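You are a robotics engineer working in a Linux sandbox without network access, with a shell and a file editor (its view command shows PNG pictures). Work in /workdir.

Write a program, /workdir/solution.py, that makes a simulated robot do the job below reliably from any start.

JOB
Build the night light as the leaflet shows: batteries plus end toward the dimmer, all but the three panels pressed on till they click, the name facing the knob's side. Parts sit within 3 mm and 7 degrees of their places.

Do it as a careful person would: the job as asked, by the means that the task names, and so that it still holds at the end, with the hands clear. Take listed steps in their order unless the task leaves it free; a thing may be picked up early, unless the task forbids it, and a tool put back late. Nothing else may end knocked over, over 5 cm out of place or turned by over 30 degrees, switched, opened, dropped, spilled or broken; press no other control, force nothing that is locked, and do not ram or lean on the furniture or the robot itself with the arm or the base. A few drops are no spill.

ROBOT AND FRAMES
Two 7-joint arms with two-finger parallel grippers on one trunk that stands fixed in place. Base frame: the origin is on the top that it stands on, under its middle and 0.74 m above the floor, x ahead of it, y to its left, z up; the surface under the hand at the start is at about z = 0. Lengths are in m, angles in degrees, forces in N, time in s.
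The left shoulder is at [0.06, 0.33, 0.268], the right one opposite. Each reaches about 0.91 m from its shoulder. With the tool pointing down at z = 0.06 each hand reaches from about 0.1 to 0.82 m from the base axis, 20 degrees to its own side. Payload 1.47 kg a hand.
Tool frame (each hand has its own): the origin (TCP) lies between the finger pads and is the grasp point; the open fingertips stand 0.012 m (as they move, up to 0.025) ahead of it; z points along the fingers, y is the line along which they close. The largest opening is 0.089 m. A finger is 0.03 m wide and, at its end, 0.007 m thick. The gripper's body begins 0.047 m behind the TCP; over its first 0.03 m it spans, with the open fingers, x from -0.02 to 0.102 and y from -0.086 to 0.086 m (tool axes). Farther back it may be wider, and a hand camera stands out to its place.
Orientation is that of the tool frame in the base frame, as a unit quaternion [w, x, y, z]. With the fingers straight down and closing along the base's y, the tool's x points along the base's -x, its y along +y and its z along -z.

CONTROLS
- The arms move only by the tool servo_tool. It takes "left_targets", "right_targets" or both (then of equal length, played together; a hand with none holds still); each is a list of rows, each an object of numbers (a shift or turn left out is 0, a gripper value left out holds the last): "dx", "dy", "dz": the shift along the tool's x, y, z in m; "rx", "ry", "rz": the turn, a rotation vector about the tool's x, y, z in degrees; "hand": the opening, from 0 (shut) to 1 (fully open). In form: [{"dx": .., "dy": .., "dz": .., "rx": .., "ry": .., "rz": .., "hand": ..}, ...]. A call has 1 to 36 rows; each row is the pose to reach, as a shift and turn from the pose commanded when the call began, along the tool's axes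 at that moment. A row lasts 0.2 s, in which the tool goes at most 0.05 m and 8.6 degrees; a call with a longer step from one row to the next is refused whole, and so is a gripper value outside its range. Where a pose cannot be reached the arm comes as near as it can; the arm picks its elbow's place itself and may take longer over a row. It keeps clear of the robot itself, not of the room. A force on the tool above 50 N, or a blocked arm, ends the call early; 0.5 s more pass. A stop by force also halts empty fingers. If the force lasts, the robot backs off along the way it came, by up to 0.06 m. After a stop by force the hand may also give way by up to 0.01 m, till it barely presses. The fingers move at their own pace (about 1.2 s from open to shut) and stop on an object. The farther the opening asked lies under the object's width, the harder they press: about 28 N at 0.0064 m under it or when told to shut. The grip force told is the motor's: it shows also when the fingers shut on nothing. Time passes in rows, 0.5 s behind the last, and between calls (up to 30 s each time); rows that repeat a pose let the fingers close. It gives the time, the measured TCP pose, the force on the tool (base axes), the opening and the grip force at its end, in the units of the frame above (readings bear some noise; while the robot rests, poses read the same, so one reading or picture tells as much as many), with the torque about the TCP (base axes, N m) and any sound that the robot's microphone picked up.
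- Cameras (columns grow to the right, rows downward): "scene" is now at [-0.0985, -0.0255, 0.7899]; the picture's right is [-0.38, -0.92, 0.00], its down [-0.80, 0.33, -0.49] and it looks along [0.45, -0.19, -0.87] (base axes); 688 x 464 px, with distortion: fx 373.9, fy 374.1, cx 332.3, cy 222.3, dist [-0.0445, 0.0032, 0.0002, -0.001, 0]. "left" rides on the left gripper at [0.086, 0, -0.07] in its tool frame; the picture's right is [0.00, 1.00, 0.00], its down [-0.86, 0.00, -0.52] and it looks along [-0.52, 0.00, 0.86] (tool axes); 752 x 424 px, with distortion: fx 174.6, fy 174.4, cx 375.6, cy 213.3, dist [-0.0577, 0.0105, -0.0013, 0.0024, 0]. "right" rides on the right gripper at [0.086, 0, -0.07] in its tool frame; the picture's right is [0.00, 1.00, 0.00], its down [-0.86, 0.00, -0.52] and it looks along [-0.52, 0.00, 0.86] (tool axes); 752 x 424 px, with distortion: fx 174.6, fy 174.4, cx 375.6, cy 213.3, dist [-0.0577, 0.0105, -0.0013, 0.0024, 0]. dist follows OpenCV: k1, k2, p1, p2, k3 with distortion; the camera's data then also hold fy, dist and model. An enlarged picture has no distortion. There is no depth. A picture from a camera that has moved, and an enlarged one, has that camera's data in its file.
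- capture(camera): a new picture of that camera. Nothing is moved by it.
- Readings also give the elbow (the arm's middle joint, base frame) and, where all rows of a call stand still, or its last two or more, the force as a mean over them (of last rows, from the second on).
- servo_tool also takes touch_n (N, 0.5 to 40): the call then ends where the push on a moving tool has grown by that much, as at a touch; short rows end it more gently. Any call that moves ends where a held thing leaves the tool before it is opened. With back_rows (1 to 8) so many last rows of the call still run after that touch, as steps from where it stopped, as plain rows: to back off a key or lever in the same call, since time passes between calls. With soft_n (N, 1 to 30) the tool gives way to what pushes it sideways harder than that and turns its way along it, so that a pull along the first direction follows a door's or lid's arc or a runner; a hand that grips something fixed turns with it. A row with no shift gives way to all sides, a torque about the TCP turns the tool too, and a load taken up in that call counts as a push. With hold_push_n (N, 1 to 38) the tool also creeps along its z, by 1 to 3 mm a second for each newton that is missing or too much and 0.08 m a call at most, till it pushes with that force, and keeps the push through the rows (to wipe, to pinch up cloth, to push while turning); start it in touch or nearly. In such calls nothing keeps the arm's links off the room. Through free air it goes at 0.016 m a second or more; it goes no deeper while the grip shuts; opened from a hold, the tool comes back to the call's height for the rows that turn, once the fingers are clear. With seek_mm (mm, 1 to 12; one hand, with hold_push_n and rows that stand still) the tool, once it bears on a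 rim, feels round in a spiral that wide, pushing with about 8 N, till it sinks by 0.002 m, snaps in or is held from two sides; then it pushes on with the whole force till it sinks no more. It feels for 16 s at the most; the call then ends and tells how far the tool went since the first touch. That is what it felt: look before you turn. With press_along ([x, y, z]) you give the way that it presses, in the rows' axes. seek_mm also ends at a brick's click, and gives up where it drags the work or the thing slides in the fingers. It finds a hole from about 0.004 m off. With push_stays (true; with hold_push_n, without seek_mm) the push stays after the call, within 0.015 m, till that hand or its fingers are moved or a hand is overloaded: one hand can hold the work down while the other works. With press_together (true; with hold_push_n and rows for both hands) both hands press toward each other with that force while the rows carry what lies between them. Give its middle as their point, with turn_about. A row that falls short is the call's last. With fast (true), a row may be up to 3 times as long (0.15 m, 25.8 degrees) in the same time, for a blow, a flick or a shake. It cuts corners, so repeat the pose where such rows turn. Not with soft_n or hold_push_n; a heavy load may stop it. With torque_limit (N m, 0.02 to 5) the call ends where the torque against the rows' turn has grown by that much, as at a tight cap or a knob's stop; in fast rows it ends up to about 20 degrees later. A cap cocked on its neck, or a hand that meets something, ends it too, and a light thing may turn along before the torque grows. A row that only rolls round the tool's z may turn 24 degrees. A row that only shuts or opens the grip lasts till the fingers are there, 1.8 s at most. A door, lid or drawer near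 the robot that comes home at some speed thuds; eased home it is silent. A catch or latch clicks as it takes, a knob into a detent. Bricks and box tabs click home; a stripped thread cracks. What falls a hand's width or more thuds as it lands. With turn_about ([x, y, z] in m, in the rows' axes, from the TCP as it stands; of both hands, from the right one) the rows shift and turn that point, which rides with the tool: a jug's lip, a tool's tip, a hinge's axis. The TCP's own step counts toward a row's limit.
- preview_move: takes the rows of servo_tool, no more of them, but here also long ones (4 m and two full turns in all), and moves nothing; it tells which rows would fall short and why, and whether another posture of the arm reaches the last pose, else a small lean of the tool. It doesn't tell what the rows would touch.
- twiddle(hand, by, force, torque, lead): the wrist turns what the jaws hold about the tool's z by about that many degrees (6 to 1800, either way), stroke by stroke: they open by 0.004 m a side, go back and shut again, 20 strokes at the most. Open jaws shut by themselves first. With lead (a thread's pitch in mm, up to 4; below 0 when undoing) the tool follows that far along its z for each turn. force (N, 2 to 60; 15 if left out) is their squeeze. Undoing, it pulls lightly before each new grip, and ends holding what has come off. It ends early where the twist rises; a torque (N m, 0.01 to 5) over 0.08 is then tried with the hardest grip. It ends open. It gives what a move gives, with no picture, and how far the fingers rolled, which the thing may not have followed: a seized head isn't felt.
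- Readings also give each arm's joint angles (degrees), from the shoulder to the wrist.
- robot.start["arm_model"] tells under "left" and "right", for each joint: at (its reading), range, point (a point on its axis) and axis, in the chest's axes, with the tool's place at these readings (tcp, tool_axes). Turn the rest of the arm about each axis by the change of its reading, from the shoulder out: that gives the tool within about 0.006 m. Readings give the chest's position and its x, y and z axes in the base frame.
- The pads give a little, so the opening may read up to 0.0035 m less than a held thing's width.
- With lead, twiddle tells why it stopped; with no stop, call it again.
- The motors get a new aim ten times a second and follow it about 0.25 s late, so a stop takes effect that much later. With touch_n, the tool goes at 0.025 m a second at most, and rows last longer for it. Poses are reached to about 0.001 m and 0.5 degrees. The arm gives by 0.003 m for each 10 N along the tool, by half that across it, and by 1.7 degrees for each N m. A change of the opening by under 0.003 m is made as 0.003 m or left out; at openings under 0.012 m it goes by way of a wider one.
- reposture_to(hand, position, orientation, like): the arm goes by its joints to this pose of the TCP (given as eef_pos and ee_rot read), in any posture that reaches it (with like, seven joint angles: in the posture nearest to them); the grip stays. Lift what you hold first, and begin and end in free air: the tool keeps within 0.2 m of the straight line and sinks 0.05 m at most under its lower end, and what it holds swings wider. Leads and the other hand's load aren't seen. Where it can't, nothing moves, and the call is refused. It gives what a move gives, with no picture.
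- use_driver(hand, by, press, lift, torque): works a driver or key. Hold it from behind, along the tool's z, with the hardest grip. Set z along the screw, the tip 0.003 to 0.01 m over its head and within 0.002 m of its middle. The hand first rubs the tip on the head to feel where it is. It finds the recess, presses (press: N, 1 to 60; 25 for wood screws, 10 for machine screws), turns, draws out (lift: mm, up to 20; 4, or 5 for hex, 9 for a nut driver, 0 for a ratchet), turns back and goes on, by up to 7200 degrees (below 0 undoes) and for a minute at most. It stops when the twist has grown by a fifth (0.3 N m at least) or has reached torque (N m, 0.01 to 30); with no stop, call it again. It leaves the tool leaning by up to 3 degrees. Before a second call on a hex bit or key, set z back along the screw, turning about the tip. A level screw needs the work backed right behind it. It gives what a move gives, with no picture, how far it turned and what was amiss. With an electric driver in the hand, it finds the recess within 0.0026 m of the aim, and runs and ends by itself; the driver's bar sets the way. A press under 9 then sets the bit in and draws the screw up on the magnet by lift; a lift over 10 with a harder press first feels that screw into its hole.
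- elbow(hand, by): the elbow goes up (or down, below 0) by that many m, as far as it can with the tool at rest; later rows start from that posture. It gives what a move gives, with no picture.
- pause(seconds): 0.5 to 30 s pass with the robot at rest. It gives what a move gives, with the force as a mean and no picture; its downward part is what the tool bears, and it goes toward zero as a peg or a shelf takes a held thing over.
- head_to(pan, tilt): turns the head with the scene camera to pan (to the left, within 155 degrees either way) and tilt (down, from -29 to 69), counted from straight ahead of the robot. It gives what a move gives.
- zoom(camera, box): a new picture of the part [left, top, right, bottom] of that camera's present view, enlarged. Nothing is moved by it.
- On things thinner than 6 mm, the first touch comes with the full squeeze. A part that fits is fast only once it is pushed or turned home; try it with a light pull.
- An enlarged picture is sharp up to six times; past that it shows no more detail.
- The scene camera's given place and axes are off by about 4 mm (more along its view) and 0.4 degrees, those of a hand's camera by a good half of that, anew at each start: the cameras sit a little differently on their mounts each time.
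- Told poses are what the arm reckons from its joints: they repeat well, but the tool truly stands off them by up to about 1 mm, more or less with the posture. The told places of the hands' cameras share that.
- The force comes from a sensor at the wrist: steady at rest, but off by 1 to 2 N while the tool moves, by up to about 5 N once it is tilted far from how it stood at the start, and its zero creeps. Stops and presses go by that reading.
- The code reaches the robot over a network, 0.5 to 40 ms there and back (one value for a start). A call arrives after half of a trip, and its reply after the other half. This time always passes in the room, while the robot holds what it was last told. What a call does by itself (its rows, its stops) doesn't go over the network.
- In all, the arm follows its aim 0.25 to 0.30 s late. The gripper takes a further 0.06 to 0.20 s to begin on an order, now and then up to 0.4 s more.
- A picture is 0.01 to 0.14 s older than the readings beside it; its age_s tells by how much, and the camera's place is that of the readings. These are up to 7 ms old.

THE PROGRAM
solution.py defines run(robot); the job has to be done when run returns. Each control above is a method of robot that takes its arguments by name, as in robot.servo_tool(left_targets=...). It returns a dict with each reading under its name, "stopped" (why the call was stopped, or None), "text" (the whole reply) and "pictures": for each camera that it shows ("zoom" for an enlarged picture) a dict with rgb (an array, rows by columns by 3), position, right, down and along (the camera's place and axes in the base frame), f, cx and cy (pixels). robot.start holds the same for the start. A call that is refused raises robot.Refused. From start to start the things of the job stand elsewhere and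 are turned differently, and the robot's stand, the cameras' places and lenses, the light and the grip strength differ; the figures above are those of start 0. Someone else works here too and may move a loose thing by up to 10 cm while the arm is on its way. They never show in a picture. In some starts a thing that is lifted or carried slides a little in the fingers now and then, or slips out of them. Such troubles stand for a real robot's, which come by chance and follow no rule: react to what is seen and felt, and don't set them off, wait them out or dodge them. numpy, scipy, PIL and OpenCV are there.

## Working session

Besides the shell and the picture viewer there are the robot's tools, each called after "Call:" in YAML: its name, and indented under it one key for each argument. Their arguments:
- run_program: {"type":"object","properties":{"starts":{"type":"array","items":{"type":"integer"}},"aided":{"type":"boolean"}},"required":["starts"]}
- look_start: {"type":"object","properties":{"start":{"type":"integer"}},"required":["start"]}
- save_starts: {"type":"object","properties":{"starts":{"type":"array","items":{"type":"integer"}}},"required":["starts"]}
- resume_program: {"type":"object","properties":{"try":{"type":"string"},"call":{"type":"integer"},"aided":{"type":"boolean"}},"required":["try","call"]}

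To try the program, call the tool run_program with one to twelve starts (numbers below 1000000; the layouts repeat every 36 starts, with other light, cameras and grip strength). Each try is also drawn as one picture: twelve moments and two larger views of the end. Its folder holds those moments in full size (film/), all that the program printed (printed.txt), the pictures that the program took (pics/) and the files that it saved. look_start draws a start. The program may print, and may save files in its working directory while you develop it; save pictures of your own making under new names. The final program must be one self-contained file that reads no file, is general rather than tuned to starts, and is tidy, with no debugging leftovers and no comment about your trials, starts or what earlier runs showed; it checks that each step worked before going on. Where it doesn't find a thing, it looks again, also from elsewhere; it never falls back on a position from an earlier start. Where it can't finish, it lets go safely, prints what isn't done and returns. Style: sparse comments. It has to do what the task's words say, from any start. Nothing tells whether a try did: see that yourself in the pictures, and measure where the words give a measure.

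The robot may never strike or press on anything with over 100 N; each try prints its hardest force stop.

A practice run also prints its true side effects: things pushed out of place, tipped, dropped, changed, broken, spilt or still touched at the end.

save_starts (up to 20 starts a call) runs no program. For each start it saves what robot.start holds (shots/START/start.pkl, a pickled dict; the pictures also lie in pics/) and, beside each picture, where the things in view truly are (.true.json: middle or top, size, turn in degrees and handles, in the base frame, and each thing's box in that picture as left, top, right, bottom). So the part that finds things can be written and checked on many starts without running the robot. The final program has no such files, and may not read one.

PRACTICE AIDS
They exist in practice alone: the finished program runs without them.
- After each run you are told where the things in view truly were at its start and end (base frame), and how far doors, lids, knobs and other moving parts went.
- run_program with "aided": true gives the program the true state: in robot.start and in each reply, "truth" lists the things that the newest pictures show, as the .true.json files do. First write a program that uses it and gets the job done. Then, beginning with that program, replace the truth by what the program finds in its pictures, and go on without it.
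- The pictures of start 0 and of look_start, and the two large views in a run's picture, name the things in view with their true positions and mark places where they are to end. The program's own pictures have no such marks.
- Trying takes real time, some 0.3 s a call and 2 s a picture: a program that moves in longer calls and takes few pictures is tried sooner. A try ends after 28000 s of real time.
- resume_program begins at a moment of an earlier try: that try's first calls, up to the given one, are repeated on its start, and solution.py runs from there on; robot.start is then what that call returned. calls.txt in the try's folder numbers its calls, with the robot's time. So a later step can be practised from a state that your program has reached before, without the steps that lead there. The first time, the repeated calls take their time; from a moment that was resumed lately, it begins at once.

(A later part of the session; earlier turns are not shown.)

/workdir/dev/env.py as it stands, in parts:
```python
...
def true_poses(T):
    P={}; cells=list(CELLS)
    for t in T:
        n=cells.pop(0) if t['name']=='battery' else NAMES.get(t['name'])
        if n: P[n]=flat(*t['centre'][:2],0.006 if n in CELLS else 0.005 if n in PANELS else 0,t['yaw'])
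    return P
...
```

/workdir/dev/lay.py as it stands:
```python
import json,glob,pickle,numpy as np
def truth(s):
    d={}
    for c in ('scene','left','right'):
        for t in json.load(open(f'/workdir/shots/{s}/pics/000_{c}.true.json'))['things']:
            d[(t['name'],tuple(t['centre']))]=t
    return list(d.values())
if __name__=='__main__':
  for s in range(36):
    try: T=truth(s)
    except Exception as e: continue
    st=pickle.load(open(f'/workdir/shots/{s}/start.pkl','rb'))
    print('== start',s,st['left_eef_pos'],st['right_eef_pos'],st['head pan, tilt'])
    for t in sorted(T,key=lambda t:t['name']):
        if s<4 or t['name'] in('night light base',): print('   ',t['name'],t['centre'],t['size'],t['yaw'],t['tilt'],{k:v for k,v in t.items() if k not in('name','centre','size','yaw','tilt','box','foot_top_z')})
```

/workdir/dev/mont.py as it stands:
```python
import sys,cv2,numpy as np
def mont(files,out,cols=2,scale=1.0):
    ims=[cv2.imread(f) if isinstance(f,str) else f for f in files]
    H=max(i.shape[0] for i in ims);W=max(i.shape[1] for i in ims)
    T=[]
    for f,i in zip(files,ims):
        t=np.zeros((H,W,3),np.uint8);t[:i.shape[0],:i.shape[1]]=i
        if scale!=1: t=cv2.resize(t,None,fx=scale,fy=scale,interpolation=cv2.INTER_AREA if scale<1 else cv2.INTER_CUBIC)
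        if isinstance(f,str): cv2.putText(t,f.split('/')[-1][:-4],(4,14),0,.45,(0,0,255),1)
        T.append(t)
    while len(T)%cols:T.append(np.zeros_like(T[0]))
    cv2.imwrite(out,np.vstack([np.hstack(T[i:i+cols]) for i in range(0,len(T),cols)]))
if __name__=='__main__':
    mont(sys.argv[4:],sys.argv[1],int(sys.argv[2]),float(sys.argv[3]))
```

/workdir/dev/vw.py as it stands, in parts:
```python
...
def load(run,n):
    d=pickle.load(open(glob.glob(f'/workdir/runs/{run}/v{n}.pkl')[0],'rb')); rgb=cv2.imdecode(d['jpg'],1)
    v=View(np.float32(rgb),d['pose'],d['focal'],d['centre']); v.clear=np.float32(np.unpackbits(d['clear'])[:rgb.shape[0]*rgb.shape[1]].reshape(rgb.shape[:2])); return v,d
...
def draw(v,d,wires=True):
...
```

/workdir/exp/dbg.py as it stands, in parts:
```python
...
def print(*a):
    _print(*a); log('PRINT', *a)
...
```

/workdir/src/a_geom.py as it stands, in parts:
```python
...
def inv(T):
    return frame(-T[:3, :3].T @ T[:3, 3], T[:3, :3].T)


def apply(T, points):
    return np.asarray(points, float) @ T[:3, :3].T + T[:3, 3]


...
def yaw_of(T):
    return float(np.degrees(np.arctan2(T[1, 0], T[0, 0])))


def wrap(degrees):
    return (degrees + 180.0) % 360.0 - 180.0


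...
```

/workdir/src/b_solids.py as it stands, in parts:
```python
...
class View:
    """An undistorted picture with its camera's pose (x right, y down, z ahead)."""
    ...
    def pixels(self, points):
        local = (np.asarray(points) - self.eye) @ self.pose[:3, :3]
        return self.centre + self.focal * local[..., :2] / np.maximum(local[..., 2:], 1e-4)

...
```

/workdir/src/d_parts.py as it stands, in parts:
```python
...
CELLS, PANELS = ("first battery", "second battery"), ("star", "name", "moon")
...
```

```bash
cd /workdir && ls dev exp runs; cat dev/vw.py dev/env.py dev/feas2.py dev/build.py dev/brief.sh dev/sub.py
```

```text
dev:
brief.sh
build.py
cal.py
cal2.py
cal3.py
cal4.py
cal5.py
cam.pkl
cam27.pkl
env.py
fd.pkl
feas.py
feas2.py
last.sh
lay.py
lib0.py
m_base.py
m_rest.py
meas.py
mont.py
ortho.py
ov.py
plotlay.py
sub.py
t1.py
t10.py
t11.py
t12.py
t13.py
t14.py
t15.py
t16.py
t2.py
t3.py
t4.py
t5.py
t6.py
t7.py
t8.py
t9.py
t_ik.py
tables.pkl
vw.py

exp:
c1.py
c2.py
common.py
dbg.py
e1.py
e2.py
e3.py
e4.py
e5.py
e6.py
prev.py

runs:
002_start1
004_start0
005_start27
006_start27
007_start27
008_start27
009_start27
010_start27
011_start27
012_start27
013_start27
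014_start14
014_start5
014_start8
015_start0
015_start1
015_start10
015_start11
015_start2
015_start3
015_start4
015_start5
015_start6
015_start7
015_start8
015_start9
016_start8
017_start8
018_start1
018_start10
018_start3
018_start7
019_start0
019_start1
019_start10
019_start2
019_start3
019_start4
019_start5
019_start7
020_start27
from env import *
def load(run,n):
    d=pickle.load(open(glob.glob(f'/workdir/runs/{run}/v{n}.pkl')[0],'rb')); rgb=cv2.imdecode(d['jpg'],1)
    v=View(np.float32(rgb),d['pose'],d['focal'],d['centre']); v.clear=np.float32(np.unpackbits(d['clear'])[:rgb.shape[0]*rgb.shape[1]].reshape(rgb.shape[:2])); return v,d
class FB: pass
def finder_of(d):
    R=Room({}); R.poses=dict(d['poses']); R.load=dict(d['load']); R.built=list(d['built']); R.opening=d['opening']
    e=FB(); e.room=R; e.body=FB(); e.body.tool=d['tool']; return Finder(e)
def log(*a,level=1): print(*a)
def report(*a): pass
import env; env.log=log; env.report=report
def draw(v,d,wires=True):
    im=np.ascontiguousarray(np.uint8(v.rgb*(.6+.4*v.clear[...,None]))[:,:,::-1])
    if wires:
        G=dict(d['poses']); G.update({l[0]:d['tool'][h]@l[1] for h,l in d['load'].items() if l})
        for n,P in G.items():
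            o=outline_in(v,SOLIDS[n],P,[(SOLIDS[m],Q) for m,Q in G.items() if m!=n]) if n not in ('leaflet','table') else None
            if o:
                for p in v.pixels(apply(P,o['point'])): cv2.circle(im,tuple(np.int32(p*8)),10,(0,255,0),-1,cv2.LINE_AA,3)
    return im
if __name__=='__main__':
    run,cols,sc=sys.argv[1],int(sys.argv[2]),float(sys.argv[3]); ims=[]
    for n in sys.argv[4:]:
        im=draw(*load(run,n.rstrip('r')),not n.endswith('r')); cv2.putText(im,n,(5,22),0,.8,(0,0,255),2); ims.append(im)
    mont(ims,'/workdir/pics/m.png',cols,sc)
import sys,glob,pickle,time,json; sys.path.insert(0,'/workdir/dev')
for _f in sorted(glob.glob('/workdir/src/*.py')): exec(compile(open(_f).read(),_f,'exec'))
from lay import truth
from mont import mont
np.set_printoptions(precision=2,suppress=True,linewidth=170)
NAMES={'night light base':'base','wooden cover':'cover','white light strip':'strip','dimmer knob':'knob','pink star panel':'star','yellow moon panel':'moon','blue name panel':'name','panel stand':'stand','battery board':'board','leaflet':'leaflet'}
def true_poses(T):
    P={}; cells=list(CELLS)
    for t in T:
        n=cells.pop(0) if t['name']=='battery' else NAMES.get(t['name'])
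        if n: P[n]=flat(*t['centre'][:2],0.006 if n in CELLS else 0.005 if n in PANELS else 0,t['yaw'])
    return P
def start_of(s): return pickle.load(open(f'/workdir/shots/{s}/start.pkl','rb'))
def room_of(s):
    st=start_of(s); R=Room({h:Arm(st['arm_model'][h],np.array(st['chest position'])) for h in HANDS}); R.poses=true_poses(truth(s)); R.poses['table']=pickle.load(open('/workdir/dev/tables.pkl','rb'))[s]
    for h in HANDS: R.posture[h]=np.radians(st[h+'_joint angles']); R.opening[h]=.089
    return R
from env import *
from multiprocessing import Pool
def one(s):
    R=room_of(s); t0=time.time(); line=f'{s:2d} '; P=Planner(R)
    for h in HANDS:
        q,g=R.rest_for(h,R.standing(other(h))); w=R.way(h,q); line+=f'{h[0]}{np.degrees(q[:2]).round().astype(int)}{g*1e3:.0f}/{w and len(w)} '.replace('  ',' '); R.posture[h]=q
    for n in [*CELLS,'strip','cover','knob','star','moon','name']:
        p=P.to_carry(n,R.poses[n],R.seat(n))
        if p: line+=f'{n[:2]}:{p.pick.hand[0]}{p.merit*1e3:.0f}'+(f'/t{lean_of(p.grasp):.0f}' if lean_of(p.grasp)>1 else '')
        else:
            a=[h[0] for h in HANDS if any(P.to_pick(n,R.poses[n],h,g) for c,g in grasps(n))]; b=[h[0] for h in HANDS if any(P.to_put(n,R.seat(n),h,g) for c,g in grasps(n))]
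            line+=f'{n[:2]}:!!{"".join(a)}>{"".join(b)}'
        R.poses[n]=R.seat(n)
        if n not in PANELS:
            p=P.to_press(n); line+=',!!P' if not p else f',P{p[1].hand[0]}{p[0]*1e3:.0f}/{lean_of(p[2]):.0f}' if p[0]<.012 else ''
        R.built.append(n); line+=' '
    return line+f'{time.time()-t0:.0f}s'
if __name__=='__main__':
    for l in Pool(2).imap(one,list(map(int,sys.argv[1:])) or range(36)): print(l,flush=True)
import sys,glob
files=sorted(glob.glob('/workdir/src/*.py'))+sys.argv[1:]
open('/workdir/solution.py','w').write(''.join(open(f).read() for f in files))
for R in /workdir/runs/$1*; do echo "== $R"; grep -E "PRINT|STOPPED|posture|plan |rests at|pressed to|done|HEARD [^s]" $R/log.txt | sed -E 's/\[ *(-?[0-9.]+) +-?[0-9.]+ +[0-9.]+ *\]/\1/; s/ +/ /g; s/ True//' | cut -c1-150 | awk '/plan |PRINT|STOPPED|done|posture/{printf "\n"} {printf "%s ", $0}'; echo; done
import glob
def _p(p): return '/workdir/'+p if '/' in p else glob.glob(f'/workdir/src/{p}*.py')[0]
def sub(p,a,b):
    p=_p(p); s=open(p).read(); assert s.count(a)==1,(p,a,s.count(a)); open(p,'w').write(s.replace(a,b))
def between(p,a,b,new):
    p=_p(p); s=open(p).read(); i=s.index(a); j=s.index(b,i+1) if b else len(s); open(p,'w').write(s[:i]+new+s[j:])
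```

```bash
cd /workdir/dev && python3 - <<'E'
from env import *
out=[]
for s in range(36):
    P=true_poses(truth(s)); y=yaw_of(P['stand'])
    out.append(f"{s}:{y:.0f}/"+",".join(f"{wrap(yaw_of(P[n])-y):.0f}" for n in PANELS))
print(' '.join(out))
E
grep -n "spot\|near" /workdir/runs/019_start0/log.txt | grep -E "star|moon|name|knob" | cut -c1-90
```

```text
0:-91/0,0,0 1:-83/0,0,0 2:-106/0,0,0 3:-43/0,0,0 4:-106/0,0,0 5:-90/0,0,0 6:-80/0,0,0 7:-93/0,0,0 8:-90/0,0,0 9:-98/0,0,0 10:-95/0,0,0 11:-97/0,0,0 12:-109/0,0,0 13:-55/0,0,0 14:-81/0,0,0 15:-93/0,0,0 16:-91/0,0,0 17:-33/0,0,0 18:-89/0,0,0 19:-104/0,0,0 20:-80/0,0,0 21:-92/0,0,0 22:-95/0,0,0 23:-45/0,0,0 24:-108/0,0,0 25:-85/0,0,0 26:-111/0,0,0 27:-84/0,0,0 28:-81/0,0,0 29:-93/0,0,0 30:-79/0,0,0 31:-114/0,0,0 32:-103/0,0,0 33:-97/0,0,0 34:-106/0,0,0 35:-82/0,0,0
177:[250/37]   spot knob [ 389.4 -128.9    0. ] 0.1 err [-0.6  0.1 -0.5] -75.9 tilt 0
180:[254/38]   near knob [ 389.4 -129.2   -0. ] 0.1 err [-0.6 -0.2 -0.5] -75.9 tilt 0
218:[311/44]   spot star [ 420.1 -337.5    5. ] -90.6 err [ 0.5 -0.9  0. ] 0.4 tilt 0
221:[315/45]   near star [ 420.7 -337.3    4.9] -90.6 err [ 0.3 -0.3 -0.1] 0.4 tilt 0
250:[354/51]   spot moon [ 418.5 -411.5    5. ] -90.0 err [-0.5 -0.5  0. ] 1.0 tilt 0
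253:[358/52]   near moon [ 419.1 -411.5    4.9] -90.7 err [-0.5  0.1 -0.1] 0.3 tilt 0
282:[399/58]   spot name [ 417.1 -506.7    5. ] -90.3 err [-0.3 -0.9  0. ] 0.7 tilt 0
285:[403/59]   near name [ 417.5 -507.1    4.9] -90.8 err [ 0.1 -0.5 -0.1] 0.2 tilt 0
```

```bash
cd /workdir/dev && python3 vw.py 019_start0 3 0.6 44r 51r 58r 45r 52r 59r && echo ok
```

```text
ok
```

View /workdir/pics/m.png

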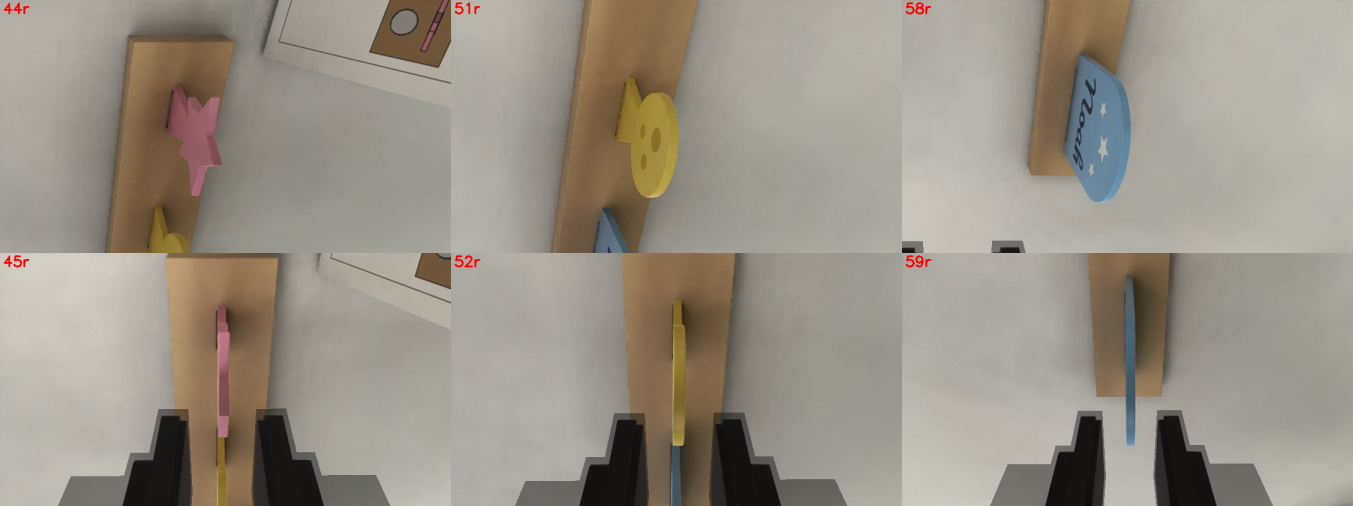

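```bash
cd /workdir/dev && python3 - <<'E'
from vw import *
import os
res=[]
for r in sorted(glob.glob('/workdir/runs/01[79]_start*')):
    for f in glob.glob(r+'/v*.pkl'):
        d=pickle.load(open(f,'rb'))
        for n in ('moon','name'):
            if n in d['poses'] and d['camera']!='scene':
                e=apply(inv(d['poses'][n]),d['pose'][:3,3]); v=View(np.zeros((2,2,3),np.float32),d['pose'],d['focal'],d['centre'])
                px=v.pixels(apply(d['poses'][n],[0,0,.055]))
                if e[1]>0.05 and 40<px[0]<700 and 40<px[1]<380: res.append((round(e[1]/np.linalg.norm(e),2),n,os.path.basename(r),os.path.basename(f),int(d['focal'])))
for x in sorted(res)[::-1][:10]: print(x)
E
```

```text
(np.float64(0.29), 'moon', '019_start1', 'v52.pkl', 858)
(np.float64(0.28), 'moon', '019_start2', 'v52.pkl', 969)
(np.float64(0.26), 'name', '019_start1', 'v59.pkl', 695)
(np.float64(0.26), 'name', '017_start8', 'v60.pkl', 681)
```

```bash
cd /workdir/dev && python3 - <<'E'
from vw import *
mont([draw(*load(r,n),False) for r,n in (('019_start1',52),('019_start2',52),('019_start1',59),('017_start8',60))],'/workdir/pics/m.png',2,.7)
E
```

```text
(no output)
```

View /workdir/pics/m.png

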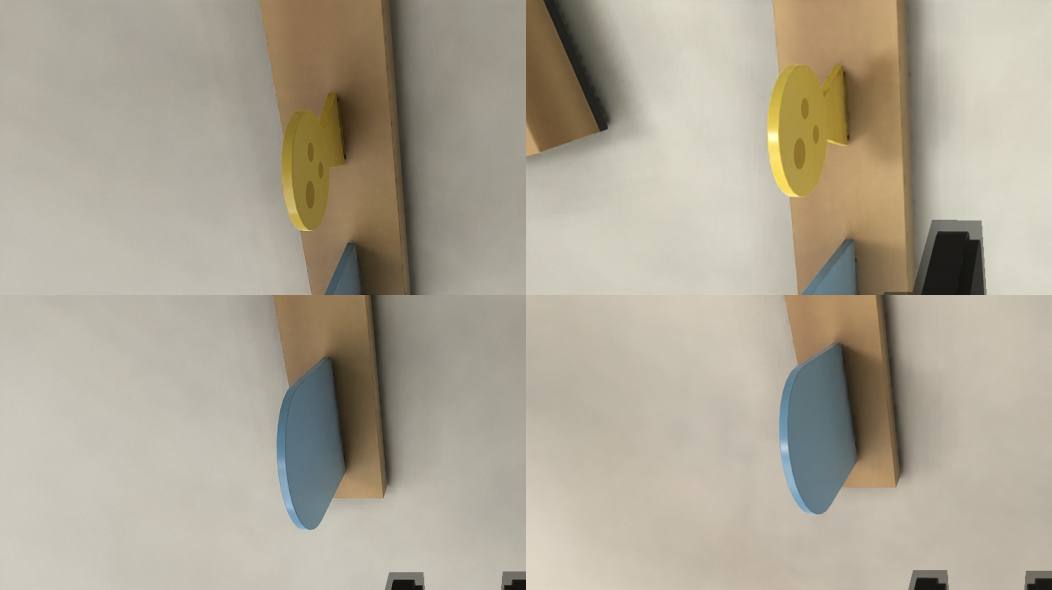

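```bash
cd /workdir && grep -h "STOPPED" runs/01[789]*/log.txt | sed -E 's/^\[[0-9\/]+\] //' | sed -E 's/[0-9.]+/N/g' | sort | uniq -c; grep -h "   grip" runs/019_start0/log.txt | awk '{printf "%s ",$3}'; echo; grep -h "pressed to" runs/019_start[0125]/log.txt | awk '{printf "%s ",$4}'; echo; grep -h "confirm" runs/019_start[01]/log.txt | cut -c1-110; grep -h " load [a-z ]* 0\.\| load [a-z ]* 1\." runs/019_start0/log.txt | cut -c1-110
```

```text
      2 STOPPED stopped (left hand): the force on the tool passed its limit at N N (the readings are from after the stop); t
      1 STOPPED stopped (right hand): the held thing left the tool; the commanded pose is now the measured one
      1 STOPPED stopped in row N (right hand): the force on the tool changed by as much as was asked; the commanded pose now l
      1 STOPPED stopped in row N (right hand): the held thing left the tool; the commanded pose is now the measured one
0.0143 0.0143 0.014 0.0581 0.0213 0.0041 0.0041 0.0041 
1.3 0.3 -0.6 0.0 -0.9 0.5 -0.1 -0.7 0.3 -0.8 1.9 0.6 -0.4 0.4 -0.5 0.0 -0.2 -1.1 -0.1 -0.9 
[61/16]    confirm first battery 0.94 72 [ 0.93 -0.08  6.29 -0.18 -1.99 -0.23]
[112/23]    confirm second battery 0.97 69 [ 1.01 -0.04  6.68 -0.13 -0.94 -0.08]
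[163/30]    confirm strip 1.0 270 [-0.49  0.1   1.03 -0.44  0.04 -0.14]
[288/43]    confirm knob 0.82 31 [-0.08 -0.52  1.8  -0.07  0.79  0.16]
[348/50]    confirm star 0.99 92 [ 0.15  0.31 -0.45  0.22 -0.31  0.07]
[392/57]    confirm moon 0.95 42 [-0.02 -0.   -0.4  -0.01 -0.24  0.06]
[438/65]    confirm name 0.97 65 [-0.4   0.35 -0.2  -0.03 -0.48 -0.11]
[67/17]    confirm first battery 0.96 72 [ 1.83  0.49  7.11  0.01  1.61 -0.16]
[118/24]    confirm second battery 1.0 76 [-0.85  0.12  6.32  0.1   1.74 -0.18]
[176/31]    confirm strip 1.0 236 [ 0.18 -0.16  0.76  0.33 -0.6  -0.09]
[302/44]    confirm knob 0.78 31 [-0.13  0.43  1.21 -0.07 -1.2   0.08]
[364/51]    confirm star 0.91 105 [ 0.23  0.69 -0.09  0.4  -0.51  0.02]
[406/58]    confirm moon 0.99 68 [ 0.28 -0.29 -1.02  0.02 -0.01  0.21]
[449/65]    confirm name 0.99 80 [-0.23 -0.02  0.05 -0.1  -0.11  0.03]
[37/12]    load first battery 1.0 30 [ 0.07 -0.16 -0.11  0.15  0.17 -0.17]
[45/14]    load first battery 0.89 42 [ 0.2   0.07 -0.41 -0.05  0.34 -0.05]
[89/19]    load second battery 1.0 30 [-0.28  0.03 -0.24 -0.03  0.18 -0.01]
[95/21]    load second battery 0.87 33 [ 0.83 -0.08 -0.08  0.07 -0.06 -0.05]
[140/26]    load strip 1.0 132 [ 0.22 -0.34  0.45  0.3   0.03 -0.02]
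[146/28]    load strip 0.94 186 [-0.24  0.28 -0.16 -0.22 -0.25 -0.13]
[197/33]    load cover 0.97 70 [-0.39 -0.04  0.98  0.03  0.25  0.1 ]
[205/35]    load cover 0.92 55 [ 0.07  0.02  0.19 -0.04  0.06 -0.05]
[262/39]    load knob 1.0 13 [-0.57 -0.15 -0.01  0.11  0.1   0.  ]
[269/41]    load knob 1.0 18 [ 0.58  0.07  0.1  -0.07  0.21 -0.  ]
[323/46]    load star 0.94 49 [ 0.7   0.15  0.28  0.07 -0.74  0.09]
[329/48]    load star 1.0 40 [-0.17 -0.11  0.04  0.16  0.   -0.01]
[366/53]    load moon 0.98 52 [-1.91  0.11  0.6  -0.06  0.02  0.09]
[373/55]    load moon 0.98 42 [-0.19 -0.19  0.03  0.17  0.5  -0.1 ]
[411/60]    load name 0.99 70 [-1.26 -0.01  0.15  0.09  1.    0.08]
[419/62]    load name 1.0 68 [ 0.46 -0.06  0.11  0.1   0.22 -0.02]
```

```bash
cd /workdir && for n in star moon name knob; do echo $n; for r in runs/017_start8 runs/019_start*; do grep -h " load $n [01]\." $r/log.txt | head -2 | sed -E 's/.*load [a-z]+ //; s/[][]//g' | awk '{printf "%s/%s x%.1f z%.1f p%.1f | ", $1,$2,$3,$5,$7}'; grep -h -A40 " load $n [01]\." $r/log.txt | grep "rests at" | head -1 | awk '{printf "%s", $4}'; echo; done | grep -v '^$'; done; grep -h -A14 "aim error" runs/019_start0/log.txt | grep down | tail -32 | cut -c1-70 | tail -12
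```

```text
star
0.96/45 x0.5 z0.6 p-1.1 | 1.0/41 x-0.3 z0.0 p-0.2 | 0.8
0.94/49 x0.7 z0.3 p-0.7 | 1.0/40 x-0.2 z0.0 p0.0 | 0.6
1.0/37 x0.9 z0.4 p-1.2 | 1.0/45 x-0.0 z0.0 p-0.1 | 1.1
0.97/35 x0.9 z0.6 p-0.8 | 1.0/37 x-0.1 z0.0 p-0.2 | 1.0
0.98/45 x0.9 z0.7 p-1.2 | 1.0/39 x-0.1 z0.1 p0.2 | 0.7
0.95/19 x0.5 z0.3 p-0.9 | 1.0/41 x-0.3 z-0.0 p0.0 | 0.8
1.0/44 x-1.5 z-0.2 p-0.8 | 1.0/35 x0.8 z0.4 p0.5 | 0.7
moon
0.98/49 x-1.7 z0.7 p0.1 | 0.92/37 x-0.1 z0.1 p0.4 | 0.4
0.98/52 x-1.9 z0.6 p0.0 | 0.98/42 x-0.2 z0.0 p0.5 | -0.3
0.85/34 x-1.4 z0.1 p0.8 | 0.98/48 x-0.4 z0.1 p-0.0 | 0.9
0.76/29 x-0.5 z0.4 p-0.3 | 0.94/15 x0.3 z0.1 p-0.1 | 1.1
0.86/24 x-1.5 z0.2 p-0.1 | 0.95/38 x0.4 z0.1 p0.7 | 6.6
0.96/50 x-1.4 z0.9 p0.1 | 0.95/38 x-0.5 z0.1 p0.2 | 0.4
name
0.98/65 x-0.8 z0.2 p0.7 | 1.0/61 x0.3 z0.2 p-0.1 | 1.1
0.99/70 x-1.3 z0.1 p1.0 | 1.0/68 x0.5 z0.1 p0.2 | 0.7
0.94/66 x0.2 z0.4 p-0.0 | 1.0/49 x0.3 z-0.0 p0.1 | 0.7
1.0/86 x1.3 z0.1 p-0.5 | 1.0/51 x0.2 z-0.2 p-0.0 | 1.6
1.0/91 x-1.7 z0.7 p0.6 | 1.0/86 x0.6 z-0.5 p1.0 | 12.3
knob
0.95/20 x-0.2 z-0.1 p0.6 | 0.9/19 x0.0 z0.0 p-0.2 | 1.9
1.0/13 x-0.6 z-0.0 p0.1 | 1.0/18 x0.6 z0.1 p0.2 | 2.0
0.86/19 x0.2 z-0.1 p1.4 | 0.9/9 x-0.3 z0.0 p-0.3 | 1.4
0.95/20 x-0.4 z-0.3 p1.0 | 
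0.9/19 x-0.5 z-0.2 p0.9 | 0.9/18 x0.4 z0.1 p0.1 | 8.0
0.95/21 x0.1 z-0.1 p0.5 | 0.9/19 x0.3 z-0.0 p0.1 | 2.1
0.85/22 x-2.6 z1.9 p3.1 | 0.97/29 x-0.7 z0.6 p0.1 | -1.0
0.9/19 x-0.1 z-0.3 p0.8 | 0.82/18 x-0.1 z-0.0 p-0.1 | 1.9
[382/55]      down [ 0.5 -0.1  2.9] [-0.6  1.3  0.7] 5
[383/55]      down [0.3 0.1 0.7] [-0.7  0.8  0.5] 5
[384/55]      down [ 0.6  0.1 -0.2] [-1.7  1.5  3.9] 5
[385/55]      down [ 0.3 -0.  -0.3] [-1.   2.5  7.3] 5
[423/62]      down [-0.  -0.1 12.8] [ 0.2 -0.8  0.2] 5
[424/62]      down [ 0.3  0.  10.5] [ 0.3 -0.1  0.4] 5
[425/62]      down [ 0.2 -0.3  8.1] [ 0.7 -0.3  0.3] 5
[426/62]      down [ 0.2 -0.3  7. ] [ 0.5 -0.4  0.5] 5
[427/62]      down [-0.3  0.   4.8] [ 1.8 -0.5  1. ] 5
[428/62]      down [ 0.  -0.   2.4] [ 1.3 -1.   0.7] 5
[429/62]      down [ 0.7 -0.1  0.9] [-0.7 -0.   3.1] 5
[430/62]      down [ 0.2 -0.2  0.7] [-0.4  0.6  6.9] 5
```

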